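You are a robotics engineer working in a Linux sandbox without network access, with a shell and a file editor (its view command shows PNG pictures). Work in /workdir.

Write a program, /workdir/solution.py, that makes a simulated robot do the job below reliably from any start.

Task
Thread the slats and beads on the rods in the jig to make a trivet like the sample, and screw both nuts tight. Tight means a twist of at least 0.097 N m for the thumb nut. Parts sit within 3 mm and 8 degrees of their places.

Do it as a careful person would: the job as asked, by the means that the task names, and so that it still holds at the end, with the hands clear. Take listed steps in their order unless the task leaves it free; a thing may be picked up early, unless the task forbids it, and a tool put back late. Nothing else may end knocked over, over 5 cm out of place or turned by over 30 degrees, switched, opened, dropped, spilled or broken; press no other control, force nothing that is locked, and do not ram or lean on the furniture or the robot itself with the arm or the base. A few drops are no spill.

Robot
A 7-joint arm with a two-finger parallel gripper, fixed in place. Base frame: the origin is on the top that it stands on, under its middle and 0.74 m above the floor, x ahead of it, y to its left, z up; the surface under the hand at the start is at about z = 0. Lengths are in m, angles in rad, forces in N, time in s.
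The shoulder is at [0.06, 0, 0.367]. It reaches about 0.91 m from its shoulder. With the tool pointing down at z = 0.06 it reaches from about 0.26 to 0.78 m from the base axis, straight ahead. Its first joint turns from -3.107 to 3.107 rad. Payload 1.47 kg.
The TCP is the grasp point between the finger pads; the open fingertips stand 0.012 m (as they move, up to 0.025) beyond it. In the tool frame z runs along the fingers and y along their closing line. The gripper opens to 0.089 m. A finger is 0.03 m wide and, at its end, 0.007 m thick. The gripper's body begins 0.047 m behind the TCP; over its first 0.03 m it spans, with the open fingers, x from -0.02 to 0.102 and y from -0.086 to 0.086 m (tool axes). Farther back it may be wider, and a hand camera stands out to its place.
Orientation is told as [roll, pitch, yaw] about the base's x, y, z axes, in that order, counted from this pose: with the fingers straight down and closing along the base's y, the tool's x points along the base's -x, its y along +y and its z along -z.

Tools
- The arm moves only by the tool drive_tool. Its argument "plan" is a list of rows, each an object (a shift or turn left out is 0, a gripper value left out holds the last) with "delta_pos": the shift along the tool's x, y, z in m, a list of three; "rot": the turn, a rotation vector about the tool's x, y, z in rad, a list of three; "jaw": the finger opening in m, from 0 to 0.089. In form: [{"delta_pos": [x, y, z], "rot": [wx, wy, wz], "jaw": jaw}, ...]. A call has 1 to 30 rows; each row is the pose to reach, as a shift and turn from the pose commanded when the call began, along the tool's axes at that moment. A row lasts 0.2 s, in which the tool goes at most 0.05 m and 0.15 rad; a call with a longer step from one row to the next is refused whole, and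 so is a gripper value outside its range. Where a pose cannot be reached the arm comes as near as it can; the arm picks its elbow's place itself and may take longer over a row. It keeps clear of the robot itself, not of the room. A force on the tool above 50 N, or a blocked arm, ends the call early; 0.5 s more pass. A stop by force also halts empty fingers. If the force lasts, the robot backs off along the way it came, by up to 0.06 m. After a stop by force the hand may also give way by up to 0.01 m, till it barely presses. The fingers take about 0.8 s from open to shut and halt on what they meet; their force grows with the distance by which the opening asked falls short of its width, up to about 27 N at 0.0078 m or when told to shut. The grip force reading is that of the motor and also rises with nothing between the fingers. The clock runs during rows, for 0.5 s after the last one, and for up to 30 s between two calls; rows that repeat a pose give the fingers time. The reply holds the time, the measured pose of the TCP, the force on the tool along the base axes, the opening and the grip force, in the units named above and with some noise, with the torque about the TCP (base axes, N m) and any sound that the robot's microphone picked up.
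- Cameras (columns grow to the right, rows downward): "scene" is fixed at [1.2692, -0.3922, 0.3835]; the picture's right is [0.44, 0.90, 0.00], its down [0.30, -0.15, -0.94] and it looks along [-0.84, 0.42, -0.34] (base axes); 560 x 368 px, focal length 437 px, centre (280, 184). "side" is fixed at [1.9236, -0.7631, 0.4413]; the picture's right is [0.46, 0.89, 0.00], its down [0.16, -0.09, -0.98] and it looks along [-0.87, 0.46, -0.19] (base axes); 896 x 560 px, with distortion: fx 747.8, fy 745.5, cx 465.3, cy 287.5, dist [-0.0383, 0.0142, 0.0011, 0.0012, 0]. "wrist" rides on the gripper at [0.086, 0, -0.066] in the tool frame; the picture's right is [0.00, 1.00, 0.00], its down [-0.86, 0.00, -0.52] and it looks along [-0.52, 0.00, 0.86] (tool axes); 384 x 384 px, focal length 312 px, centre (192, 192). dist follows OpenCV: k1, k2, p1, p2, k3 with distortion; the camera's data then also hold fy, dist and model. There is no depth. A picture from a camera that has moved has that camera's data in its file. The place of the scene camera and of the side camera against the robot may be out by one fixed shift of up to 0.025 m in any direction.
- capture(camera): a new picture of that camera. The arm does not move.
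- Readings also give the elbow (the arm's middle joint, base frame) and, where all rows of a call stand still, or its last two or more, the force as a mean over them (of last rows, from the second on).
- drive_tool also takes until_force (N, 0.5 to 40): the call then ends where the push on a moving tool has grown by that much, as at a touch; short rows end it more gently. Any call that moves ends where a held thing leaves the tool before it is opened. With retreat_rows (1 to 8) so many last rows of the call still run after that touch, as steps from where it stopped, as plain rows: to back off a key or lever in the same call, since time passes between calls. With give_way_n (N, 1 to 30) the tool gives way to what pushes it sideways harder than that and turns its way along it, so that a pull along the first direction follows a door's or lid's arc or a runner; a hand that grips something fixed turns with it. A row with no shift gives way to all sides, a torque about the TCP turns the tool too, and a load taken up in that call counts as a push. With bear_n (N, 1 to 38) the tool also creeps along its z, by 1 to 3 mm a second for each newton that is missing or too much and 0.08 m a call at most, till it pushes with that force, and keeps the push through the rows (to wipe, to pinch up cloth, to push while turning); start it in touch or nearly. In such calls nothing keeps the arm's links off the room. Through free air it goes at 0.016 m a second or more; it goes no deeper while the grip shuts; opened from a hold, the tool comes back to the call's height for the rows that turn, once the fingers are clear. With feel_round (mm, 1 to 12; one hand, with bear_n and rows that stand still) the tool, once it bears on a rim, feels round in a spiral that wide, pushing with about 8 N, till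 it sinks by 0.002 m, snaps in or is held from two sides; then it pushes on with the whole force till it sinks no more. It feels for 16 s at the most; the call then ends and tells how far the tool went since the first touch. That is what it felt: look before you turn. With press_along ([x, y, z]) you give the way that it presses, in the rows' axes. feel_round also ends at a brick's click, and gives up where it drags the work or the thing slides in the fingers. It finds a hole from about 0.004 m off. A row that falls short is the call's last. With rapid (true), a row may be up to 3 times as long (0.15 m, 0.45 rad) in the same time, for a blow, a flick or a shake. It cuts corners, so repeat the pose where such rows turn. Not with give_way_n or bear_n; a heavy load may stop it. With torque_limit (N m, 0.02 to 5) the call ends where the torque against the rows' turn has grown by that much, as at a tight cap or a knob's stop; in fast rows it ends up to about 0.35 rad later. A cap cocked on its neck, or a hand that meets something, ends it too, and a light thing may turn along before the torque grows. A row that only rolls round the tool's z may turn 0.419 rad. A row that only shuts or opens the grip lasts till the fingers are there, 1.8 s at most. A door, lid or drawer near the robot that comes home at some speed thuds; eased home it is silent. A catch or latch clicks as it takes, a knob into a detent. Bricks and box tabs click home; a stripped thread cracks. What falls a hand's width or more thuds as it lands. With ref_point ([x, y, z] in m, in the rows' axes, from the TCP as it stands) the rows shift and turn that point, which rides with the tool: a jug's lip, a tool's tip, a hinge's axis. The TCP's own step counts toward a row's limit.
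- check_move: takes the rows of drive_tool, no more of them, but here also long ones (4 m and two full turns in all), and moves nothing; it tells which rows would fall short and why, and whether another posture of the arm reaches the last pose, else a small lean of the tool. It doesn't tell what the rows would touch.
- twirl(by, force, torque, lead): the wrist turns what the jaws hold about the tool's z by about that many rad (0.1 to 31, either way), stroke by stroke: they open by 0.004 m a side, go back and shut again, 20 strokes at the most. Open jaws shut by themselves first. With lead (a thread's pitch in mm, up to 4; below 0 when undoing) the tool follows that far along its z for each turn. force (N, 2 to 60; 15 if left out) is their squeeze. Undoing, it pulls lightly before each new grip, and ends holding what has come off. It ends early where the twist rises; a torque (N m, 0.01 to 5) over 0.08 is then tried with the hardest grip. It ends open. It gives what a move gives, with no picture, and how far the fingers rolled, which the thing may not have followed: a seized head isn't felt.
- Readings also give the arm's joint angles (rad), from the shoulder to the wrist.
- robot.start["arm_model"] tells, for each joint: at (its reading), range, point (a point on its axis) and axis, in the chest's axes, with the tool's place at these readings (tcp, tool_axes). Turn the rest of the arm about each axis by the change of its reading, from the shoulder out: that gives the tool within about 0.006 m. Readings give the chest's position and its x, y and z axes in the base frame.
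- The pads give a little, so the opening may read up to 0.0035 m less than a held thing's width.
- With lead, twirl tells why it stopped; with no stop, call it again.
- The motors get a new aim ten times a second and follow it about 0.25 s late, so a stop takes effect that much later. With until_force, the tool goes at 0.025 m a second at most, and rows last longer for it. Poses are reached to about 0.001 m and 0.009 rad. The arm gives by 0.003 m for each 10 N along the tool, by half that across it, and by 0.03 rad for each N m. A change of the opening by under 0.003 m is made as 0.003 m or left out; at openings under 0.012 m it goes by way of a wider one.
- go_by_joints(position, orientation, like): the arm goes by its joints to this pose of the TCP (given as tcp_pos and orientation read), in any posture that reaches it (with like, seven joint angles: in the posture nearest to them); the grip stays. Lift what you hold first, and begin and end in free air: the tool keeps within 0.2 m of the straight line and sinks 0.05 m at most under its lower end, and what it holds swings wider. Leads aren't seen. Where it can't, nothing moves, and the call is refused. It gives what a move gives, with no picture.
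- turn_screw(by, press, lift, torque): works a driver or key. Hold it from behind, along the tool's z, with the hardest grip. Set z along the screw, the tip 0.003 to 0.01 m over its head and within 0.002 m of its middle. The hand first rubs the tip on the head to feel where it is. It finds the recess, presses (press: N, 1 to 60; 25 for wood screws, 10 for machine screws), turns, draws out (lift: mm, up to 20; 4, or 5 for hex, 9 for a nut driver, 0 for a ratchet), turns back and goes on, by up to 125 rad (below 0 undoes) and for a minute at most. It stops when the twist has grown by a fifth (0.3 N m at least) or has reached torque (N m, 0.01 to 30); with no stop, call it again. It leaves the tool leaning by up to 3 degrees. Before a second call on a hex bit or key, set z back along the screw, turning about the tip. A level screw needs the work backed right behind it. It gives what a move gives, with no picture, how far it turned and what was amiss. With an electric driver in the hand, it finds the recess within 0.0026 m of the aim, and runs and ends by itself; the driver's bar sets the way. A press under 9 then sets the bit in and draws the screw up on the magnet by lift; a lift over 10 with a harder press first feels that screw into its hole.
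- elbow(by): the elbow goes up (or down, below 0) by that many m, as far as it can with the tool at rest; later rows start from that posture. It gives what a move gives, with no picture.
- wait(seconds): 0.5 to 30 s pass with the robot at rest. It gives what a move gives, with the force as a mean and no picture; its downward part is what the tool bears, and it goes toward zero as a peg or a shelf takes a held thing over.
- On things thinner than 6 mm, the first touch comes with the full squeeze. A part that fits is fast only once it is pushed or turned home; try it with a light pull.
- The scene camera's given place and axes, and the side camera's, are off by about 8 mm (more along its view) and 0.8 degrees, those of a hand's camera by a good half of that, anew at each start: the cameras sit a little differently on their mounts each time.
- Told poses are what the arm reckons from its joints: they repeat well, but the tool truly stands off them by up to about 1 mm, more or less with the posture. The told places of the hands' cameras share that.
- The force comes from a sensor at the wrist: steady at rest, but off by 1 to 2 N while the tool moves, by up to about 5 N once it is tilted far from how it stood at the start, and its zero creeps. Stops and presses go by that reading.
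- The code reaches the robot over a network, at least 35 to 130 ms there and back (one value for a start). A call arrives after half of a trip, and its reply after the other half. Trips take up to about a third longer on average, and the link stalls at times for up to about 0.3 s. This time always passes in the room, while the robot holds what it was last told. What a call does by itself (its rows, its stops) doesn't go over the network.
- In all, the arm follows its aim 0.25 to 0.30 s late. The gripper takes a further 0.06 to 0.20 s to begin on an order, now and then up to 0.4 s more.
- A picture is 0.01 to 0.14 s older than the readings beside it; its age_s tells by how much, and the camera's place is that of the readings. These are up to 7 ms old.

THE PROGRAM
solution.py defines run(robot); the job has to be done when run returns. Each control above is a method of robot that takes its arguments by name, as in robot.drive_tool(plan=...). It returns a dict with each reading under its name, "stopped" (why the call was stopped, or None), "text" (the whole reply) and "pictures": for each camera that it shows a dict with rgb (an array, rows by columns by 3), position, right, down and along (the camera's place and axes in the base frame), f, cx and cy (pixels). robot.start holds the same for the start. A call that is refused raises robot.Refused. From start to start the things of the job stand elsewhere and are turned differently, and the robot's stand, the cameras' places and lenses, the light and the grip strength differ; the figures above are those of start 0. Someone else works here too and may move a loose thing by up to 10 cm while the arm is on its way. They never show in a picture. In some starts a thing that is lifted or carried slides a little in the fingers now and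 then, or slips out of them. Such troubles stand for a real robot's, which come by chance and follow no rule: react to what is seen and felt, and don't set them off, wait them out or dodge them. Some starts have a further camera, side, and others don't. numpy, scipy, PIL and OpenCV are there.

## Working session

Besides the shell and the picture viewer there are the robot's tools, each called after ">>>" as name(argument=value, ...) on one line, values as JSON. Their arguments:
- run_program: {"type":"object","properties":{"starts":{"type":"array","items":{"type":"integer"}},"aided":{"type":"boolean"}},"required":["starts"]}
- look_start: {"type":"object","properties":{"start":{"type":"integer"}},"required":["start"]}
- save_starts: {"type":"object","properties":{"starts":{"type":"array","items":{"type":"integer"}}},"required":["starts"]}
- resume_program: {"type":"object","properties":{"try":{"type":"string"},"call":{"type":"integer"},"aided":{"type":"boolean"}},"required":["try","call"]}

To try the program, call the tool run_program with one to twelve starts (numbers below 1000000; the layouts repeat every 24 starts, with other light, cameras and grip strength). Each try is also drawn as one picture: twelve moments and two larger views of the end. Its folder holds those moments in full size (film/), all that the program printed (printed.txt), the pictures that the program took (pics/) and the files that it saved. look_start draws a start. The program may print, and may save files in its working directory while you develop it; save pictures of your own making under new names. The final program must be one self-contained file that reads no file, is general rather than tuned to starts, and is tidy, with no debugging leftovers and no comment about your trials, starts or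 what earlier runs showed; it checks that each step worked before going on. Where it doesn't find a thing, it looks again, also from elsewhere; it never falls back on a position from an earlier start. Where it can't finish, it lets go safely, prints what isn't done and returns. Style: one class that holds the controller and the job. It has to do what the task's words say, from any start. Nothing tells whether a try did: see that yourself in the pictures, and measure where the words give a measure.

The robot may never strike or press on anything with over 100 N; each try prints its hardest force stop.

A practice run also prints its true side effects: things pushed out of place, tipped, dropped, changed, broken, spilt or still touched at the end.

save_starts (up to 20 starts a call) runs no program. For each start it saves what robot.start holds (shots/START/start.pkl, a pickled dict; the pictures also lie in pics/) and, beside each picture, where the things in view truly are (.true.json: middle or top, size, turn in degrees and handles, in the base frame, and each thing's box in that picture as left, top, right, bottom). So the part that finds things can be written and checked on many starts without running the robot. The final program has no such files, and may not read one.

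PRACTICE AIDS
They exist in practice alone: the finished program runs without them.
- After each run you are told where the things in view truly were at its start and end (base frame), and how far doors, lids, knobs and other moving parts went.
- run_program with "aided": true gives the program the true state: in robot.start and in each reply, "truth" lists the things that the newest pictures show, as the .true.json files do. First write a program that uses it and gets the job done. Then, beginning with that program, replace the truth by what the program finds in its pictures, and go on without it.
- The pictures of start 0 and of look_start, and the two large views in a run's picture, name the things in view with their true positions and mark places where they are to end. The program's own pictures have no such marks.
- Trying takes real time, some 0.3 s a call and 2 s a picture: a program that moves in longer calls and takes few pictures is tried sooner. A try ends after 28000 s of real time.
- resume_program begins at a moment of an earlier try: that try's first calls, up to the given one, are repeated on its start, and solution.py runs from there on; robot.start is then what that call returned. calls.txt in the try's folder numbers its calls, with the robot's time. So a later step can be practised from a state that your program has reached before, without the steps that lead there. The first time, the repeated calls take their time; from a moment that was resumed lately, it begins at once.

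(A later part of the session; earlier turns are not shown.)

View /tmp/w101.png

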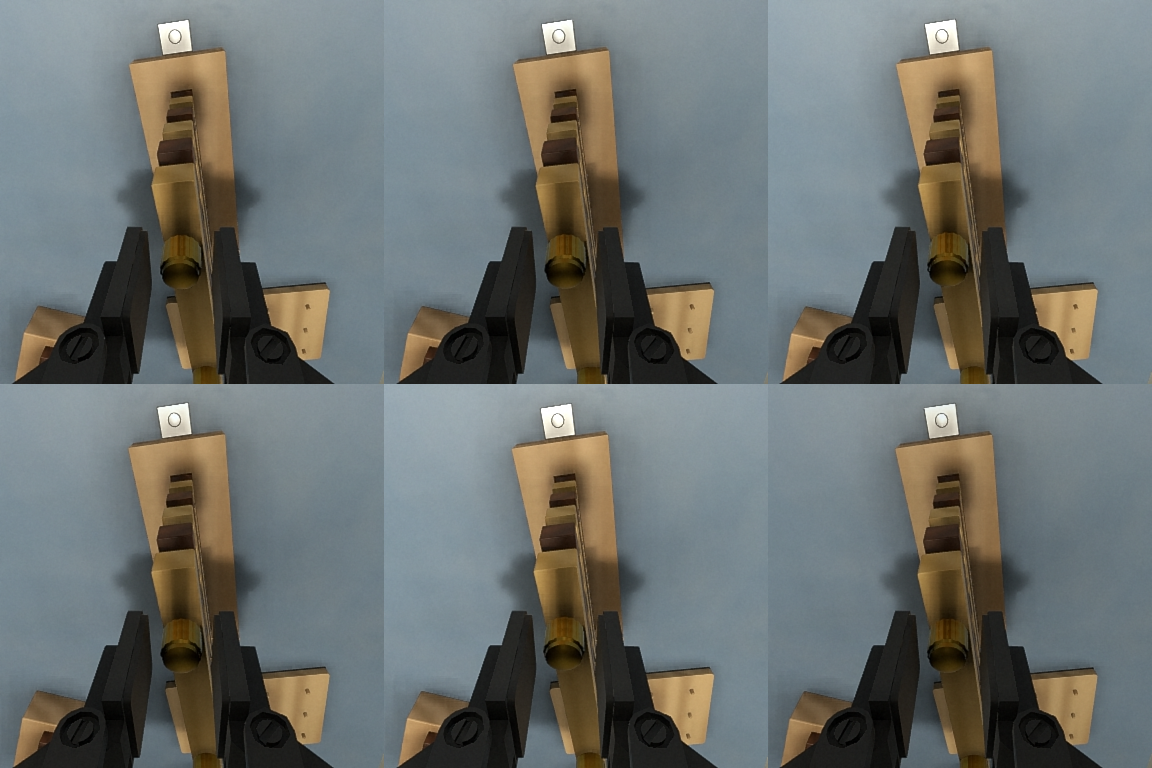

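```bash
cd /workdir; sed -n 420,960p solution.py
```

```text
    def surface(self, part):
        points = self.shape(part.kind) if part.kind in PROFILE else lattice(-SLAT / 2, SLAT / 2, 0.006)
        return points @ part.R.T + part.c

    def detect(self, view, kind):
        """Rough places of the parts of one kind in one view."""
        return self.detect_round(view, kind) if kind in PROFILE else self.detect_slats(view, kind)

    def detect_round(self, view, kind):
        mask = ndimage.binary_fill_holes(self.mask(view, kind)).astype(np.uint8)
        _, _, blobs, middles = cv2.connectedComponentsWithStats(mask)
        found = []
        for (_, _, width, height, area), middle in zip(blobs[1:], middles[1:]):
            if area < 15 or not view.clear[int(middle[1]), int(middle[0])]:
                continue
            c = self.on_level(view, middle, HEIGHT[kind] / 2)
            outline = cv2.convexHull(self.project(view, c + self.shape(kind)).astype(np.float32))
            low, high = outline.min((0, 1)), outline.max((0, 1))
            if (0.5 < area / cv2.contourArea(outline) < 1.9
                    and (np.array([width, height]) < 1.5 * (high - low) + 1).all()
                    and low.min() > 2 and (high < np.array(mask.shape[::-1]) - 3).all()):
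                found.append(Record(kind=kind, c=c, R=np.eye(3)))
        return found

    def detect_slats(self, view, kind, level=0.012):
        """Match a bar of a slat's size, at all angles, against the view laid flat."""
        middle = self.on_level(view, view.centre, level)
        steps = np.arange(-132, 133) * 0.0025
        plane = middle + np.stack([*np.meshgrid(steps, steps), np.zeros((265, 265))], -1)
        flat = probe(self.mask(view, kind), self.project(view, plane))
        x, y = np.meshgrid(steps[94:171], steps[94:171])
        angles, scores = np.arange(36) * np.pi / 36, []
        for angle in angles:
            along = abs(x * np.cos(angle) + y * np.sin(angle))
            across = abs(y * np.cos(angle) - x * np.sin(angle))
            core = (along < 0.074) & (across < 0.005)
            sides = (along < 0.074) & (across > 0.019) & (across < 0.025)
            ends = (along > 0.085) & (along < 0.095) & (across < 0.005)
            bar = core / core.sum() - 0.7 * sides / sides.sum() - 0.5 * ends / ends.sum()
            scores.append(cv2.filter2D(flat, -1, bar.astype(np.float32), borderType=cv2.BORDER_CONSTANT))
        scores = np.array(scores)
        best, found = cv2.GaussianBlur(scores.max(0), (0, 0), 1), []
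        while best.max() > 0.62:
            row, column = np.unravel_index(best.argmax(), best.shape)
            c, R = plane[row, column], turn(angles[scores[:, row, column].argmax()] * UP)
            found.append(Record(kind=kind, c=c - 0.004 * UP, R=R))
            best[(abs((plane - c) @ R)[..., :2] < [0.1, 0.014]).all(-1)] = 0
        return found

    def outline(self, view, part, size=SLAT, holes=False):
        """Points on a part's visible edges, in its own axes, and their normals in the picture.

        The third result is 1 for points on the silhouette, where the normals point outward.
        """
        if part.kind in PROFILE:
            corners = self.shape(part.kind)
            pixels = self.project(view, corners @ part.R.T + part.c).astype(np.float32)
            ring = corners[cv2.convexHull(pixels, returnPoints=False)[:, 0]]
            edges = [(a, b, 0, 1) for a, b in zip(ring, np.roll(ring, -1, 0))]
        else:
            eye, edges = (self.camera(view)[0] - part.c) @ part.R, []
            for axis, *sides in product(range(3), (-1, 1), (-1, 1)):
                corner, along = np.roll([0, *sides], axis) * size / 2, np.eye(3)[axis] * size / 2
                faces_seen = (np.sign(corner) * eye > size / 2).sum()
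                if faces_seen:
                    edges.append((corner - along, corner + along, 2.5, faces_seen == 1))
            for x in (-ROD_OFFSET, ROD_OFFSET) * holes:
                ring = HOLE_RADIUS * CIRCLE + [x, 0, np.sign(eye[2]) * (size[2] / 2 - 0.0008)]
                edges += [(a, b, 0, 0) for a, b in zip(ring, np.roll(ring, -1, 0))]
        starts, ends, margins, outer = map(np.array, zip(*edges))
        first, last = self.project(view, np.array([starts, ends]) @ part.R.T + part.c)
        lengths = np.maximum(norm(last - first), 1e-6)
        normals = (last - first)[:, ::-1] * [1, -1] / lengths[:, None]
        normals[(normals * (first - self.project(view, part.c))).sum(1) < 0] *= -1
        counts = np.clip(lengths / 2, 1, 50).astype(int) * (lengths > 2 * margins)
        edge = np.repeat(np.arange(len(edges)), counts)
        share = (np.arange(len(edge)) - (np.cumsum(counts) - counts)[edge] + 0.5) / counts[edge]
        share += (1 - 2 * share) * (margins / lengths)[edge]
        return starts[edge] + share[:, None] * (ends - starts)[edge], normals[edge], outer[edge]

    @staticmethod
    def nearest_edges(view, pixels, normals, reach, dark_inside):
        """Offset in px and weight of the best edge along each normal, and which were in sight."""
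        offsets = np.arange(-reach - 0.5, reach + 0.6, 0.25)
        lines = pixels[:, None] + normals[:, None] * offsets[:, None]
        sideways = normals[:, None, ::-1] * [0.7, -0.7]
        colours = sum(probe(view.root, lines + k * sideways, cv2.INTER_CUBIC) for k in (-1, 0, 1)) / 3
        change, offsets = colours[:, 4:] - colours[:, :-4], offsets[2:-2]
        strength = change.sum(-1) / 3 ** 0.5 if dark_inside else norm(change)
        best = (strength * np.exp(-0.5 * (offsets / reach) ** 2)).argmax(1)
        in_sight = probe(view.clear, lines).min(1) > 0.99
        weight = np.clip(strength[np.arange(len(best)), best] / 0.03, 0, 1)
        return offsets[best], weight * in_sight * (best > 0) * (best < len(offsets) - 1), in_sight

    def fit(self, part, views, freedom, reaches=(5, 4, 3, 2, 2), **model):
        """Move a part's model till its edges lie on those in the views.

        freedom tells how far it may shift along and turn about its own axes; its silhouette
        may also swell by a little, as blur makes it. The result's support is the number of
        edge points that were found, its match their share.
        """
        part = Record(**vars(part))
        for reach in reaches:
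            terms = []
            for view in views:
                own, normals, outer = self.outline(view, part, **model)
                if len(own):
                    points = own @ part.R.T + part.c
                    pixels = self.project(view, points)
                    moved = self.project(view, points + 1e-4 * part.R.T[:, None])
                    slope = ((moved - pixels) * normals).sum(-1).T / 1e-4
                    slope = np.c_[np.c_[slope, np.cross(own, slope)] * freedom, 0.15 * outer]
                    terms.append((slope, *self.nearest_edges(view, pixels, normals, reach, part.kind == "bead")))
            if not terms:
                return Record(**{**vars(part), "support": 0, "match": 0})
            slopes, offsets, weights, in_sight = (np.concatenate(term) for term in zip(*terms))
            step = np.zeros(7)
            for _ in range(4):
                trust = weights / (1 + ((offsets - slopes @ step) / (0.3 * reach)) ** 2)
                step = np.linalg.solve((slopes.T * trust) @ slopes + np.eye(7), (slopes.T * trust) @ offsets)
            part.c = part.c + part.R @ (step[:3] * freedom[:3])
            part.R = part.R @ turn(step[3:6] * freedom[3:])
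        part.support = (weights * np.exp(-0.5 * ((offsets - slopes @ step) / 0.6) ** 2)).sum()
        part.match = part.support / max(in_sight.sum(), 8)
        return part

    @staticmethod
    def gather(views, kind, sightings):
        """Group the sightings of one kind by place; each group lists (view, part)."""
        groups = []
        for view, parts in zip(views, sightings):
            for part in parts:
                for group in groups:
                    first = group[0][1]
                    if (norm(np.mean([seen.c for _, seen in group], 0) - part.c) < 0.022
                            and group[-1][0] is not view
                            and (kind in PROFILE or abs(first.R[:, 0] @ part.R[:, 0]) > 0.97)):
                        group.append((view, part))
                        break
                else:
                    groups.append([(view, part)])
        return sorted(groups, key=len, reverse=True)

    def covers(self, view, corners, points):
        """Whether the convex body with these corners hides each point, or lies behind it."""
        hull = cv2.convexHull(self.project(view, corners).astype(np.float32))
        return [cv2.pointPolygonTest(hull, tuple(pixel.tolist()), False) >= 0
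                for pixel in self.project(view, points)]

    def hole_contrast(self, part, views):
        """How clearly the views show holes where the part should have them."""
        places, rim = ([0], 0.0052) if part.kind in PROFILE else ([-ROD_OFFSET, ROD_OFFSET], 0.0062)
        contrasts, weights = [0], [1e-6]
        for view, x, side in product(views, places, (-1,) if part.kind == "nut" else (-1, 1)):
            middle = np.array([x, 0, side * HEIGHT[part.kind] / 2])
            eye = (self.camera(view)[0] - part.c) @ part.R - middle
            pixels = self.project(view, (middle + np.array([0.0013 * CIRCLE, rim * CIRCLE])) @ part.R.T + part.c)
            if side * eye[2] > 0.35 * norm(eye) and probe(view.clear, pixels).min() > 0.99:
                inside, around = np.log(probe(view.root, pixels))
                contrasts.append(2 * np.median(norm(inside - np.median(around, 0))) / 3 ** 0.5)
                weights.append(side * eye[2] / norm(eye) ** 3)
        return np.average(contrasts, weights=weights)

    def attitude(self, part, views):
        """Fit a part as it may stand or lie, and return the best fit."""
        fit = self.round_attitude if part.kind in PROFILE else self.slat_attitude
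        part = fit(part, sorted(views, key=lambda view: norm(self.camera(view)[0] - part.c))[:6])
        part.upright = abs(part.R[2, 2]) > 0.7
        return part

    def rested(self, part, R, supports):
        """The part with these axes, set on the support that is near its underside, if one is."""
        part = Record(**{**vars(part), "R": R})
        rises = np.array(supports) - self.surface(part)[:, 2].min()
        rise = rises[abs(rises).argmin()]
        part.c = part.c + rise * UP * (abs(rise) < 0.005 or rises[0] > 0)
        return part

    def round_attitude(self, part, views):
        supports = (0, BOARD_TOP, JIG[2], self.deck)
        fits = [self.fit(self.rested(part, np.eye(3), supports), views, [0.01, 0.01, 0, 0, 0, 0])]
        for yaw in np.arange(12 if part.kind == "nut" else 6) * np.pi / 6:
            lying = self.rested(part, turn(yaw * UP) @ turn([0, np.pi / 2, 0]), supports)
            fits.append(self.fit(lying, views, [0, 0.01, 0.01, 0.3, 0, 0], (4, 2, 2)))
        for fit in fits:
            fit.holes = self.hole_contrast(fit, views)
        return max(fits, key=lambda fit: fit.match + 0.4 * min(fit.holes, 0.7) * (part.kind == "bead"))

    def slat_attitude(self, part, views):
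        fits = [self.fit(Record(**{**vars(part), "R": self.face_up(part.R) @ turn([roll, 0, 0])}),
                         views, [0.01, 0.01, 0.01, 0.1, 0.1, 0.1]) for roll in (-0.25, 0, 0.25)]
        part = max(fits, key=lambda fit: fit.match)
        level = self.rested(part, turn(bearing(part.R[:, 0]) * UP), (0, RAIL_TOP, BOARD_TOP, JIG[2]))
        level = self.fit(level, views, [0.01, 0.01, 0, 0, 0, 0.1])
        if (part.c[2] < 0.009 or abs(part.R[2, 0]) < 0.035) and level.match > part.match - 0.12:
            part = level
        else:
            part = self.rested(part, self.face_up(part.R), (0,))
        part.holes = self.hole_contrast(part, views)
        if part.holes < 0.35:
            part.R = part.R @ turn([np.pi / 2, 0, 0])
        return part

    @staticmethod
    def face_up(R):
        """A slat's axes turned about its length so that z is the normal of its upper face."""
        return max((R @ turn([quarter * np.pi / 2, 0, 0]) for quarter in range(4)), key=lambda R: R[2, 2])

    # ------------------------------------------------------------------ survey

    def table_bearing(self):
        """Direction of the blue table top, from the scene picture."""
        picture = self.robot.start["pictures"]["scene"]
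        floor = lattice([-0.9, -0.9, 0], [0.9, 0.9, 0], 0.01)
        seen = (floor - picture["position"]) @ np.column_stack(
            [picture["right"], picture["down"], picture["along"]])
        pixels = picture["f"] * seen[:, :2] / np.maximum(seen[:, 2:], 1e-3) + [picture["cx"], picture["cy"]]
        colour = probe(cv2.GaussianBlur(picture["rgb"], (0, 0), 1.5), pixels[None])[0] + 10
        usable = (colour.sum(1) > 40) & (norm(floor) > 0.45) & (norm(floor) < 0.9)
        blue = np.log(colour[usable, 2] / colour[usable, 0])
        return bearing(floor[usable][blue > np.percentile(blue, 92) - 0.13].mean(0))

    def jig_in(self, view):
        """The jig's first slat in a view: a dark slat with plain wood along both sides."""
        wood = self.mask(view, "wood") | self.mask(view, "pale")
        flanks = np.array([[x, y, 0] for x in np.linspace(-0.085, 0.085, 12) for y in (-0.025, 0.025)])
        beyond = flanks * [0.8, 2, 1]
        for slat in self.detect_slats(view, "dark", FIRST_SLAT_TOP):
            c = np.r_[slat.c[:2], FIRST_SLAT_TOP]
            share = [probe(wood, self.project(view, points @ slat.R.T + c)[None]).mean()
                     for points in (flanks, beyond)]
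            if share[0] > 0.8 and share[1] < 0.55:
                outward = slat.R[:, 0] @ (c - SHOULDER) > 0
                return Record(kind="dark", c=c, R=slat.R @ turn(0 * UP if outward else np.pi * UP))
        return None

    def find_jig(self, shift):
        """Look down on the table from high up till the jig is in view."""
        middle = self.table_bearing() - 0.12 + 4 * shift
        self.go(np.r_[self.p[:2], 0.42])
        for swing, radius in ((0, 0.42), (-0.4, 0.42), (0.3, 0.42), (0, 0.6), (-0.8, 0.42)):
            self.travel(turn((middle + swing) * UP) @ [radius, 0, 0.42], hand(middle + swing, CAMERA_TILT))
            self.table_colour = None
            view = self.look()
            self.jig = self.jig_in(view)
            if self.jig:
                return view
        raise RuntimeError("the jig was not found")

    def overview(self, shift=0.0):
        """Views of the whole working area, from different sides."""
        facing = bearing(self.jig.c)
        views = []
        for x, y, z, heading, pitch in (
                (0.30, -0.17, 0.38, -0.6, 0.30), (0.36, -0.06, 0.33, -0.3, 0.05),
                (0.34, 0.10, 0.33, 0.3, 0.15),
                (0.38, 0.22, 0.40, 0.9, 0.40), (0.54, 0.20, 0.38, 1.1, 0.40),
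                (0.72, 0.15, 0.34, 0.2, 0.50), (0.77, 0.00, 0.34, 0.0, 0.60),
                (0.75, -0.14, 0.34, -0.2, 0.50), (0.66, -0.06, 0.34, -0.3, 0.70),
< truncated lines 260-284 >
...s):
        """Find the camera's place on the hand from beads that several views show."""
        sightings = [[self.fit_across(bead, view) for bead in self.detect(view, "bead")] for view in views]
        groups = [group for group in self.gather(views, "bead", sightings) if len(group) >= 3]
        if len(groups) < 4:
            raise RuntimeError("too few beads were seen to calibrate the camera")
        pixels = [[self.project(view, bead.c) for view, bead in group] for group in groups]

        def misfit(values):
            mount, beads = values[:6], values[6:].reshape(-1, 3)
            errors = [self.project(view, c, mount) - pixel
                      for c, group, seen in zip(beads, groups, pixels)
                      for (view, _), pixel in zip(group, seen)]
            return np.concatenate(errors + [mount / 0.05, (beads[:, 2] - HEIGHT["bead"] / 2) * on_table / 0.002])

        values = np.concatenate([self.mount] + [np.mean([bead.c for _, bead in group], 0) for group in groups])
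        on_table = np.zeros(len(groups))
        for loss, scale in (("soft_l1", 1.0), ("cauchy", 0.3), ("cauchy", 0.3)):
            values = least_squares(misfit, values, loss=loss, f_scale=scale, x_scale=0.001, max_nfev=40).x
            on_table = abs(values[8::3] - HEIGHT["bead"] / 2) < 0.005
        if np.median(abs(misfit(values))) > 0.4:
            raise RuntimeError("the camera's calibration does not fit the pictures")
        self.mount = values[:6]
        for view in views:
            view.clear = self.unhidden(view)

    def fit_across(self, part, view):
        """Fit a part to one view without changing its height."""
        return self.fit(part, [view], [0.01, 0.01, 0, 0, 0, 0], (3, 2, 2))

    def measure_rod(self, guess, views):
        """Place of an upright rod from the sideways offsets of its two edges in each view."""
        offsets = np.arange(-60, 61) * 1e-4
        heights = np.linspace(0.09, ROD_TOP - 0.006, 60)
        lines = []
        for view in views:
            across = np.cross(guess - self.camera(view)[0], UP)
            across /= norm(across)
            pixels = self.project(view, guess + heights[:, None, None] * UP + offsets[:, None] * across)
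            in_sight = probe(view.clear, pixels).min(1) > 0.99
            if in_sight.sum() < 20:
                continue
            colours = probe(view.root, pixels[in_sight], cv2.INTER_CUBIC)
            change = np.minimum(norm(colours[:, 6:] - colours[:, :-6]), 0.12).mean(0)
            span = round(2 * ROD_RADIUS / 1e-4)
            both = ndimage.gaussian_filter1d(change[span:] * change[:-span], 2)
            lines.append(np.r_[across[:2], (both.argmax() - (len(both) - 1) / 2) * 1e-4])
        lines = np.array(lines)
        if len(lines) < 3:
            raise RuntimeError("a rod is not in sight")
        result = least_squares(lambda shift: lines[:, :2] @ shift - lines[:, 2], np.zeros(2),
                               loss="soft_l1", f_scale=2e-4, x_scale=1e-3)
        return guess + np.r_[result.x, 0]

    def measure_jig(self, views, close_views):
        """Place the rods: roughly by the first slat, then by their own edges."""
        rough = self.jig_in(views[0]) or self.jig
        starts = [Record(kind="dark", c=rough.c - 0.001 * UP + x * rough.R[:, 0], R=rough.R)
                  for x in np.arange(-4, 5) * 0.007]
        slat = max((self.fit(start, views, [0.01, 0.01, 0.003, 0, 0, 0.1], size=np.r_[SLAT[:2], 0.002])
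                    for start in starts), key=lambda slat: slat.support)
        guesses = [slat.c * [1, 1, 0] + side * ROD_OFFSET * slat.R[:, 0] for side in (-1, 1)]
        rods = [self.measure_rod(guess, close_views) for guess in guesses]
        if slat.match < 0.4 or max(norm(np.subtract(rods, guesses))) > 0.0025:
            raise RuntimeError("the rods were not found on the jig")
        self.rods = rods
        self.jig = Record(kind="dark", c=np.mean(rods, 0), R=turn(bearing(rods[1] - rods[0]) * UP))

    def find_sample(self, views):
        """Place the sample by its top slat."""
        slats = [self.fit(slat, views, [0.01, 0.01, 0.003, 0, 0, 0.1])
                 for view in views for slat in self.detect_slats(view, "pale", SAMPLE_TOP)]
        slats = [slat for slat in slats if slat.match > 0.5 and abs(slat.c[2] + 0.004 - SAMPLE_TOP) < 0.008]
        if not slats:
            raise RuntimeError("the sample was not found")
        self.sample = max(slats, key=lambda slat: slat.support)
        self.sample.c[2] = 0

    def towers(self, step=1.0):
        """Sets of points that fill the sample's boxes, the stack, and the parts on top of that."""
        boxes = [[[*(-SLAT[:2] / 2), JIG[2]], [*(SLAT[:2] / 2), self.deck]]]
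        for x, height in zip((-ROD_OFFSET, ROD_OFFSET), self.stack):
            boxes.append([[x - 0.007, -0.007, self.deck], [x + 0.007, 0.007, height]])
        return [lattice(*box, step) @ tower.R.T + tower.c
                for tower, own in ((self.sample, SAMPLE_BOXES), (self.jig, boxes)) for box in own]

    def sightings(self, view, kind):
        parts = self.detect(view, kind)
        if not parts:
            return []
        hidden = np.any([self.covers(view, tower, np.array([part.c for part in parts]))
                         for tower in [*self.towers(), lattice(PLATE[0] * [1, 1, 0], PLATE[1], 1.0)]], 0)
        return [part for part, out in zip(parts, hidden) if not out]

    @staticmethod
    def overlap(part, other):
        """Whether a part's middle lies in the place that another takes up."""
        offset = (part.c - other.c) * [1, 1, 0]
        if other.kind in PROFILE:
            return norm(offset) < 0.011
        along = offset @ other.R[:, 0]
        return abs(along) < SLAT[0] / 2 + 0.003 and norm(offset - along * other.R[:, 0]) < 0.012

    def list_parts(self, views):
        """List the loose parts that the views agree on; return the sightings left in doubt."""
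        self.loose, doubtful = [], []
        for kinds in (("pale", "dark"), ("nut",), ("bead",)):
            groups = [group for kind in kinds
                      for group in self.gather(views, kind, [self.sightings(view, kind) for view in views])]
            for group in sorted(groups, key=len, reverse=True):
                part = Record(kind=group[0][1].kind, c=np.mean([seen.c for _, seen in group], 0),
                              R=group[0][1].R, views=[view for view, _ in group])
                if self.wanted[part.kind] == 0 or any(self.overlap(part, other) for other in self.loose):
                    continue
                if part.kind not in PROFILE:
                    part.views = [view for view in views if probe(view.clear, self.project(view, part.c)[None, None])]
                if len(part.views) > 1:
                    turning = 0 if part.kind in PROFILE else 0.1
                    part = self.fit(part, part.views, [0.01, 0.01, 0.01, 0, turning, turning])
                    if part.match > 0.3 and 0 < part.c[2] < 0.04:
                        part = self.attitude(part, part.views)
                    if part.match > 0.6 and 0.003 < part.c[2] < 0.036:
                        self.loose.append(part)
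                        continue
                doubtful.append(self.fit_across(group[0][1], group[0][0]))
        return sorted((part for part in doubtful if part.match > 0.4), key=lambda part: -part.match)

    def short_of(self, kind):
        return sum(part.kind == kind for part in self.loose) < self.wanted[kind]

    def view_of(self, place, heading, pitches, height):
        """A view of a place from a camera at this height, with the first pitch that works."""
        points = self.obstacles()
        for pitch in pitches:
            R = hand(heading, pitch)
            sight = R @ CAMERA_AXES[:, 2]
            p = place + sight * (height - place[2]) / sight[2] - R @ CAMERA_PLACE
            if norm((p - SHOULDER)[:2]) > 0.22 and self.best_pose([Record(p=p, R=R, gap=WIDE, cost=0)], points):
                return [self.look()] if self.travel(p, R) else []
        return []

    def list_strays(self):
        """List the beads and nuts that have come to rest on the stack's top slat."""
        middle = self.jig.c + self.deck * UP
        views = [view for side in (-1.5, 1.5, -0.7)
                 for view in self.view_of(middle, bearing(self.jig.R[:, 0]) + side, (-0.2, 0.1), 0.33)]
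        places = [middle + x * self.jig.R[:, 0] + 0.007 * UP
                  for x in np.arange(-12, 13) * 0.006 if abs(abs(x) - ROD_OFFSET) > 0.008]
        for kind in filter(self.short_of, PROFILE):
            fits = [self.fit(Record(kind=kind, c=c, R=np.eye(3), views=views), views,
                             [0.003, 0.003, 0.001, 0, 0, 0], (8, 5, 3, 2)) for c in places]
            for fit in sorted(fits, key=lambda fit: -fit.match)[:3]:
                part = self.attitude(fit, views)
                if (part.match > 0.6 and min(norm((self.rods - part.c)[:, :2])) > 0.006
                        and abs(self.surface(part)[:, 2].min() - self.deck) < 0.001):
                    self.loose.append(part)
                    break

    def take_stock(self, views):
        """List the loose parts, looking again where some are missing, and map the scenery."""
        doubtful = self.list_parts(views)
        self.map_scenery(views)
        for part in [part for part in doubtful if self.short_of(part.kind)][:8]:
            if self.short_of(part.kind) and not any(self.overlap(part, other) for other in self.loose):
                for swing in (-0.5, 0.5):
                    heading = bearing(part.c - SHOULDER) + swing
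                    views = views + self.view_of(part.c, heading, (0.25, 0.5, 0.75, 0), 0.38)
                self.list_parts(views)
        if any(self.short_of(kind) for kind in self.wanted):
            views = views + self.overview(0.03)
            self.list_parts(views)
        if any(map(self.short_of, PROFILE)):
            self.list_strays()
        self.map_scenery(views)

    def search(self):
        """Look the table over anew, after something was not where it should be."""
        self.searches += 1
        if self.searches > 14:
            raise RuntimeError("too many steps have gone wrong")
        self.take_stock(self.overview())

    def share(self, views, masks, points):
        """For each point: the share of the views that show it in their mask, and their number."""
        hits, counts = np.zeros(len(points)), np.zeros(len(points))
        for view, mask in zip(views, masks):
            column, row = self.project(view, points).round().clip(0, len(mask) - 1).astype(int).T
            counts += view.clear[row, column]
            hits += (view.clear & mask)[row, column]
        return hits / np.maximum(counts, 1), counts

    def clutter(self, views, across, edge):
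        """Points on the other things that stand toward the wall, each taken to be tall."""
        masks = [self.mask(view, "table").astype(np.uint8) for view in views]
        known = self.towers() + [self.surface(part) for part in self.loose]
        for (view, mask), body in product(zip(views, masks), known):
            hull = cv2.convexHull(self.project(view, body).clip(-2000, 2000).round().astype(np.int32))
            cv2.fillConvexPoly(mask, hull, 1)
            cv2.polylines(mask, [hull], True, 1, 5)
        floor = (self.jig.c + np.arange(-0.15, 0.4, 0.004)[:, None, None] * self.jig.R[:, 0]
                 + np.arange(0.25, edge - 0.01, 0.004)[:, None] * across)
        bare, counts = self.share(views, masks, floor.reshape(-1, 3))
        covered = ndimage.binary_closing(((bare < 0.55) & (counts > 0)).reshape(floor.shape[:2]), np.ones((3, 3)))
        covered = ndimage.binary_opening(covered, np.ones((5, 5)))
        rim = floor[covered & ~ndimage.binary_erosion(covered)]
        return np.vstack([rim + height * UP for height in np.arange(1, 12) * 0.01])

    def map_scenery(self, views):
        """Points on what stands about, and the bare places of the table."""
        level = lattice(self.jig.c - [0.55, 0.55, 0], self.jig.c + [0.55, 0.55, 0], 0.003)
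        bare, counts = self.share(views, [self.mask(view, "table") for view in views], level)
        self.free_table = level[(bare > 0.7) & (counts >= 2)]

        wood, _ = self.share(views, [view.warm > 0.55 for view in views], level + BOARD_TOP * UP)
        flat = level[wood > 0.6] + BOARD_TOP * UP
        for part in self.loose:
            if part.c[2] < 0.0135:
                axes = turn(bearing(part.R[:, 0]) * UP)
                reach = [0.012, 0.012] if part.kind in PROFILE else SLAT[:2] / 2 + 0.005
                flat = flat[(abs((flat - part.c) @ axes)[:, :2] > reach).any(1)]

        across = self.jig.R[:, 1] * np.sign((self.sample.c - self.jig.c) @ self.jig.R[:, 1])
        edge = max(0.4, np.percentile((self.free_table - self.jig.c) @ across, 99.8))
        clutter = self.clutter(views, across, edge)
        wall = lattice([-0.6, 0, 0], [0.5, 0, 0.6], 0.02) @ self.jig.R.T + self.jig.c + edge * across
        block = lattice(JIG * [-0.5, -0.5, 1], JIG * [0.5, 0.5, 1], 0.004) @ self.jig.R.T + self.jig.c
        column = lattice([0.01, -0.05, 0.1], [0.11, 0.05, 0.4], 0.015)
        self.scenery = np.vstack([flat, clutter, wall, block, lattice(*PLATE, 0.01), column])

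    def get_bearings(self, shift):
        """Calibrate the camera and place the jig and the sample. Returns the views taken."""
        views = [self.find_jig(shift)] + self.overview(shift)
        wood = [view.hue[cv2.erode((view.warm > 0.55).astype(np.uint8), np.ones((15, 15))) > 0] for view in views]
        self.wood_hue = np.median(np.concatenate(wood))
        views += self.jig_views([(0, -0.03, 0.27, -1.7), (0, 0.03, 0.27, 1.7)], shift)
        close_views = self.jig_views([(-0.01, 0.055, 0.25, 0), (-0.10, 0.055, 0.25, 0),
                                      (-0.10, -0.055, 0.25, 0), (-0.01, -0.055, 0.25, 0)], shift)
        self.align(views + close_views)
        self.calibrate(views + close_views)
        self.measure_jig(views, close_views + views[-2:])
        self.find_sample(views)
        return views + close_views

    def survey(self):
        """Map the work place, looking again from other places where that fails."""
        for shift in (0, 0.04, 0.02):
            try:
                return self.take_stock(self.get_bearings(shift))
            except RuntimeError as problem:
                print(f"Looking again: {problem}.")
        raise RuntimeError("the work place could not be measured")

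    # ------------------------------------------------------------------ planning

    def obstacles(self, without=None):
        """Points on everything that the hand must not touch."""
        parts = [self.surface(part) for part in self.loose if part is not without]
        rods = [lattice(rod + FIRST_SLAT_TOP * UP, rod + ROD_TOP * UP, 0.004) for rod in self.rods]
```

```bash
cd /workdir; sed -n 960,1260p solution.py
```

```text
        rods = [lattice(rod + FIRST_SLAT_TOP * UP, rod + ROD_TOP * UP, 0.004) for rod in self.rods]
        return np.vstack([self.scenery, *parts, *rods, *self.towers(0.008)])

    def corners(self, gap):
        """Corners of the boxes round the fingers and the hand, in tool axes."""
        boxes = np.vstack([self.finger_boxes(gap), HAND_BOXES])
        return boxes[:, list(product((0, 1), repeat=3)), [0, 1, 2]].reshape(-1, 3)

    def clearance(self, places, R, gap, points):
        """Least distance from the hand to the points, at one or more places of the tool."""
        boxes = np.vstack([self.finger_boxes(gap), HAND_BOXES])
        middles, halves = boxes.mean(1), np.diff(boxes, axis=1)[:, 0] / 2
        halves[4:] += 0.003
        local, least = points @ R, 0.02
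        for place in np.atleast_2d(places) @ R:
            near = local[(abs(local - (place + [0.025, 0, -0.135])) < [0.1, 0.1, 0.18]).all(1)] - place
            if len(near):
                outside = abs(near[:, None] - middles) - halves
                least = min(least, (norm(np.maximum(outside, 0)) + np.minimum(outside.max(-1), 0)).min())
            if least < -0.002:
                break
        return least

    def arm_clear(self, p, R, points):
        """Whether the arm can take a pose with its wrist and forearm clear of the points."""
        joints = self.posture(p, R)
        if joints is None:
            return False
        _, _, axes, links = self.forward(joints)
        forearm = np.vstack([np.linspace(links[5], links[3], 8)[:4] + side * axes[5] for side in (-0.04, 0.04)])
        distances = norm(points[points[:, 2] > 0.04][:, None] - forearm)
        return min(distances.min(), forearm[:, 2].min()) > 0.058

    def passes(self, p, R, points):
        """Whether the arm, the hand and its load all have room to spare at a pose."""
        load = self.surface(self.placed(self.held, p, R))
        near = points[((points > load.min(0) - 0.015) & (points < load.max(0) + 0.015)).all(1)]
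        return ((norm(near[:, None] - load) > 0.015).all() and self.clearance(p, R, self.gap, points) > 0.01
                and self.arm_clear(p, R, points))

    def best_pose(self, options, points):
        """The option of least cost that can be reached, tight clearance counted as a cost."""
        best = None
        for option in sorted(options, key=lambda option: option.cost):
            p, R = option.p, option.R
            if best and option.cost >= best.cost:
                break
            if not self.within_reach(p, R) or any(
                    norm(p - place) < 0.06 and norm(R[:, 2] - axes[:, 2]) < 0.1 for place, axes in self.barred):
                continue
            for exit_way in [UP] + [-R[:, 2]] * int(-0.99 < R[2, 2] < -0.7):
                bend, top = self.way_out(p, R, exit_way)
                way = np.vstack([np.linspace(p, bend, 6), np.linspace(bend, top, 8)[1:],
                                 p + getattr(option, "pull", 0)])
                if not self.within_reach(way, R):
                    continue
                room = self.clearance(way, R, option.gap, points)
                if option.gap > 0.032:
                    room = min(room, self.clearance(p, R, 0.03, points))
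                cost = option.cost + 20 * max(0, 1 - room / 0.005) ** 2
                if (room > -0.001 and (not best or cost < best.cost)
                        and all(self.arm_clear(place, R, points) for place in (p, way[3], bend, top))):
                    best = Record(**{**vars(option), "cost": cost, "room": room, "exit_way": exit_way})
        return best

    def round_grips(self, part):
        """Ways to grip a bead or a nut by its sides, in the fingers' middle or near an edge."""
        azimuth, bottom = bearing(part.c - SHOULDER), self.surface(part)[:, 2].min()
        tips = bottom + (0.0065 if bottom > 0.006 else 0.0035) - 0.001 * (not part.upright)
        headings = azimuth + np.arange(-10, 11) * np.pi / 12
        if not part.upright:
            lengthwise = bearing(part.R[:, 2]) + np.array([0, -0.2, 0.2, np.pi, np.pi - 0.2, np.pi + 0.2])
            headings = np.r_[lengthwise, headings[::2]]
        for heading, pitch, spare in product(headings, np.arange(-4, 5) * 0.175, (0.014, 0.007)):
            R, gap = hand(heading, pitch), WIDTH[part.kind] + spare
            lowest = (self.corners(gap) @ R.T)[:, 2].min()
            for x, extra in product((0, -0.0095, 0.0095), (0, 0.004 if part.upright else 0.002)):
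                p = part.c - R @ [x, 0, TIP]
                p[2] = tips + extra - 0.001 * (pitch != 0) - lowest
                shallow = max(0, (p + R @ [x, 0, TIP])[2] - tips)
                cost = (1.5 * (spare < 0.01) + 1000 * shallow + 3 * (pitch != 0) + 6 * abs(pitch)
                        + 0.5 * abs(wrap(heading - azimuth)))
                if part.upright:
                    cost += 2 * (x != 0)
                else:
                    aligned = R[:2, 0] @ part.R[:2, 2] / norm(R[:2, 0])
                    cost += min(100 * (1 - abs(aligned)), 15) + 8 * (x >= 0) + 8 * (part.kind == "nut" and aligned < 0)
                if shallow < 0.0045:
                    yield Record(p=p, R=R, gap=gap, cost=cost, square=pitch == 0, part=part)

    def slat_grips(self, part):
        """Ways to grip a slat across; one on its side is taken near its top edge."""
        azimuth, frame = bearing(part.c - SHOULDER), self.face_up(part.R)
        section = lattice(SLAT * [0, -0.5, -0.5], SLAT * [0, 0.5, 0.5], 1.0) @ part.R.T
        top_edges = section[np.argsort(section @ frame[:, 2])[2:]]
        bites = {0.0115: 0, 0.0085: 1, 0.0055: 4, 0.0035: 9} if part.upright else {0.0055: 0, 0.008: 3, 0.0035: 9}
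        for flip, pitch, roll in product((0, np.pi), np.arange(-5, 6) * 0.12, np.arange(-6, 7) * 0.08):
            R = frame @ hand(flip, pitch, roll)
            turning = abs(wrap(bearing(R[:, 0]) - azimuth))
            if turning > 2.8 or self.stretch(part.c - 0.07 * turn(azimuth * UP)[:, 0], R) > REACH[1]:
                continue
            for spare in (0.014, 0.008, 0.005):
                gap = np.ptp(section @ R[:, 1]) + spare
                lowest = (self.corners(gap) @ R.T)[:, 2].min()
                for along, bite in product((0, -0.018, 0.018, -0.04, 0.04, -0.06, 0.06), bites):
                    square = pitch == 0 and roll == 0 and abs(along) < 0.02
                    x = -0.01 * np.clip(pitch / 0.35, -1, 1)
                    p = part.c + along * frame[:, 0] - R @ [x, 0, TIP - bite - (top_edges @ R[:, 2]).max()]
                    if p[2] + lowest > 0.0012:
                        cost = (bites[bite] + 300 * (0.014 - spare) + 60 * abs(along) + 3 * (not square)
                                + 5 * abs(pitch) + 15 * abs(roll) + 0.5 * turning)
                        yield Record(p=p, R=R, gap=gap, cost=cost, square=square, part=part)

    def askew_grips(self, part):
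        """Ways to grip a far slat askew by its nearer end, so that the jaws swing it round."""
        azimuth, body = bearing(part.c - SHOULDER), lattice(-SLAT / 2, SLAT / 2, 0.004) @ part.R.T + part.c
        for length, swivel, along in product((part.R[:, 0], -part.R[:, 0]), np.linspace(0.2, 0.8, 5), (0.055, 0.04)):
            off = wrap(bearing(length) - azimuth)
            if not 0.7 < abs(off) < 1.8:
                continue
            pivot, spin = part.c - along * length, turn(-np.sign(off) * swivel * UP)
            swung = Record(**{**vars(part), "c": pivot + spin @ (along * length), "R": spin @ part.R})
            for pitch, roll, depth in product((0.45, 0.6, 0.72), (0, 0.1, 0.2), (0.005, 0.002, -0.001, -0.0035)):
                R = hand(bearing(spin @ length), pitch, -np.sign(off) * roll)
                p = pivot - depth * UP - R @ [-0.015, 0, TIP]
                x, y, z = ((body - p) @ R).T
                between = y[(abs(x) < 0.018) & (z < TIP + 0.002)]
                p, gap = p + R[:, 1] * (between.min() + between.max()) / 2, np.ptp(between) + 0.01
                if p[2] + (self.corners(gap) @ R.T)[:, 2].min() > 0.0012:
                    cost = 12 + 12 * swivel + 10 * roll + 3 * pitch + 60 * along + 1000 * (0.005 - depth)
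                    yield Record(p=p, R=R, gap=gap, cost=cost, square=False, part=swung)

    def drags(self, part, points):
        """Ways to draw a part into the open with the shut fingertips pressed on its top."""
        azimuth, body = bearing(part.c - SHOULDER), self.surface(part)
        walls = KDTree(points[(points[:, 2] > body[:, 2].min() + 0.004) & (points[:, 2] < 0.06), :2])
        spots = [part.c]
        if part.kind not in PROFILE:
            spots = lattice([-0.06, -0.004, 0], [0.06, 0.004, 0], 0.06) @ self.face_up(part.R).T + part.c
            spots = [*spots, part.c]
        leans = [(0, 0), *product((-0.7, -0.35, 0.35, 0.7), [0]), *product([0], (-0.7, -0.35, 0.35, 0.7))]
        for pull in 0.04 * CIRCLE[::2]:
            rooms = [walls.query((body + share * pull)[:, :2])[0].min() for share in np.linspace(0, 1, 9)]
            on_table = norm((self.free_table - part.c - 1.7 * pull)[:, :2]).min() < 0.015
            if not on_table or min(rooms) < min(rooms[0], 0.003) - 0.001:
                continue
            for spot, swing, (pitch, roll) in product(spots, np.arange(12) * np.pi / 6, leans):
                R = hand(bearing(part.R[:, 0]) + swing, pitch, roll)
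                edge = [-0.015 * np.sign(pitch), 0.007 * np.sign(roll), TIP]
                turning = abs(wrap(bearing(R[:, 0]) - azimuth))
                cost = (400 * max(0, 0.025 - rooms[-1]) + 50 * abs(norm(part.c + pull - SHOULDER) - 0.5)
                        + 3 * abs(pitch + roll) + 0.5 * turning + 20 * norm(spot - part.c))
                if turning < 2.7:
                    yield Record(p=spot + HEIGHT[part.kind] / 2 * UP - R @ edge, R=R, gap=0, cost=cost, pull=pull)

    def grip_for(self, part):
        """The best grip on a part, or a drag where there is none or where grips keep failing."""
        points, grip = self.obstacles(part), None
        if self.failures_at(part) % 3 < 2:
            grips = self.round_grips(part) if part.kind in PROFILE else [
                *self.slat_grips(part), *self.askew_grips(part)]
            grip = self.best_pose(grips, points)
        return grip or self.best_pose(self.drags(part, points), points)

    def failures_at(self, part):
        return sum(norm(part.c - place) < 0.02 for place in self.failures)

    def clear_spots(self, lean):
        """Ways to set the held part on bare table; lean is the tool's axes at heading zero."""
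        apron = lattice([-0.13, -0.065, 0], [0.13, 0.065, 0], 0.003)
        taken = np.vstack([self.surface(part) for part in self.loose]
                          + [apron @ tower.R.T + tower.c for tower in (self.jig, self.sample)])
        cells = np.round(self.free_table[:, :2] / 0.004).astype(int) + 300
        free = np.zeros((600, 600), bool)
        free[tuple(cells.T)] = True
        free[tuple((np.round(taken[:, :2] / 0.004).astype(int) + 300).T)] = False
        room = ndimage.distance_transform_edt(free) * 0.004
        for spot, swing in product(lattice([0, -0.7, 0], [0.7, 0.7, 0], 0.02), np.arange(-4, 5) * np.pi / 6):
            if not 0.3 < norm(spot - SHOULDER) < 0.62:
                continue
            R = turn((bearing(spot - SHOULDER) + swing) * UP) @ lean
            body = self.surface(self.held) @ R.T
            p = spot - [*(R @ self.held.c)[:2], body[:, 2].min()]
            margin = room[tuple((np.round((p + body)[:, :2] / 0.004).astype(int) + 300).T)].min()
            if margin > 0.012 and self.stretch(p + 0.15 * UP, R) > 0.23 and self.stretch(p + CRUISE * UP, R) < 0.62:
                aside = abs((p + body - self.jig.c) @ self.jig.R[:, 1]).max()
                cost = (3 * norm(spot[:2] - self.p[:2]) + 0.5 * abs(swing) + 150 * max(0, 0.04 - margin)
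                        + 40 * max(0, aside - 0.22))
                yield Record(p=p, R=R, gap=0.034, cost=cost)

    # ------------------------------------------------------------------ handling

    def holding(self):
        """Whether the part is still between the fingers."""
        if self.held and self.gap < WIDTH[self.held.kind] - 0.005:
            self.held = None
        return self.held is not None

    @staticmethod
    def placed(part, p, R):
        """A part given in tool axes, in the base frame."""
        return Record(**{**vars(part), "c": p + R @ part.c, "R": R @ part.R})

    @staticmethod
    def taken(part, p, R):
        """A part given in the base frame, in tool axes."""
        return Record(**{**vars(part), "c": (part.c - p) @ R, "R": R.T @ part.R})

    def close_views(self, grip):
        """Views from both sides of the hovering hand's place, and last from that place."""
        (p, R), points, views = self.aim, self.obstacles(), []
        for side in (-1, 1):
            for shift in (0.04, 0.02):
                beside = p + side * shift * R[:, 1] + 0.025 * grip.exit_way
                if self.within_reach(beside, R) and self.clearance(beside, R, grip.gap, points) > 0.008:
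                    self.go(beside)
                    views.append(self.look())
                    break
        self.go(p)
        return views + [self.look()]

    def measure(self, part, views):
        """Bring a part's record up to date from close views. False if it is not there."""
        freedom = [0.01, 0.01, 0.01, *[0 if part.kind in PROFILE else 0.1] * 3]
        starts = (part, self.attitude(part, part.views + views), self.fit(part, views, freedom, (12, 9, 6, 4)))
        seen = max((self.attitude(self.fit(start, views, freedom), views) for start in starts),
                   key=lambda seen: seen.match)
        found = seen.match > 0.55 and norm(seen.c - part.c) < 0.02
        if found:
            vars(part).update(vars(seen))
        return found

    def inspect(self, part):
        """Hover over a part and measure it. Returns the grip for it, or None if it is gone."""
        for attempt in range(3):
            grip = self.grip_for(part)
            if not grip:
                return None
            hover = grip.p + 0.045 * grip.exit_way
            if attempt and norm(self.p - hover) < 0.012 and norm(turn_vector(self.R.T @ grip.R)) < 0.2:
                self.exit_way = grip.exit_way
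                return grip if self.go(hover, grip.R, jaw=grip.gap) else None
            if not self.travel(hover, grip.R, grip.exit_way, grip.gap):
                return None
            if attempt < 2 and not self.measure(part, self.close_views(grip)):
                return None
        return grip

    def drag(self, grip):
        """Press the fingertips on the part below them and draw it aside."""
        if not self.go(self.aim[0] - 0.026 * grip.exit_way, until_force=2, step=0.002):
            self.go(self.aim[0] + grip.pull, bear_n=4, press_along=(-UP @ self.R).tolist(), step=0.003)
            self.aim, self.exit_way = (self.p, self.R), UP

    def pick(self, part):
        """Take a part from where it lies. False if that did not work."""
        grip = self.inspect(part)
        if not grip:
            return False
        self.settle(grip.p + 0.02 * grip.exit_way, grip.R, 0.0007, until_force=6)
        if grip.gap == 0:
            self.drag(grip)
            return False
        down = self.go(self.aim[0] - 0.02 * grip.exit_way, until_force=6, step=0.004)
        if not down and norm(self.p - grip.p) > 0.003:
            return False
        self.set_jaw(0)
        if not -0.003 < self.gap - WIDTH[part.kind] < 0.007:
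            self.set_jaw(grip.gap)
            return False
        self.loose = [other for other in self.loose if other is not part]
        self.held = self.taken(grip.part, self.p, self.R)
        self.held.c[1] = 0
        self.held.square = grip.square and self.gap < WIDTH[part.kind] + 0.0013
        if part.kind not in PROFILE:
            length = self.held.R[:, 0] * [1, 0, not self.held.square]
            flat = turn([0, -np.arctan(length[2] / length[0]), 0])
            self.held.R = max(flat @ QUARTER_TURNS, key=lambda R: (R * self.held.R).sum())
        return True

    def lean_for_setting_down(self):
        """Tool axes, at heading zero, for setting the held part down, and if it then tips upright."""
        part = self.held
        if part.kind in PROFILE:
            aligned = abs(part.R[0, 2]) if part.kind == "bead" else part.R[0, 2]
            if not part.upright and part.c[0] < -0.005 and aligned > 0.95:
                return hand(0, np.pi / 3), True
            return turn(-bearing(self.R[:, 0]) * UP) @ self.R, False
        if not part.upright and part.square:
            return hand(0, 0, 0.9), True
        return hand(0, np.arctan(part.R[2, 0] / part.R[0, 0])), False

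    def put_down(self):
        """Set the held part on a bare spot, standing it up if it was taken for that."""
        lean, tips_over = self.lean_for_setting_down()
        for _ in range(4):
            spot = self.best_pose(self.clear_spots(lean), self.obstacles())
            arrived = spot and self.carry(spot.p + 0.03 * spot.exit_way, spot.R, spot.exit_way)
            if not self.holding():
                return
            if arrived:
```

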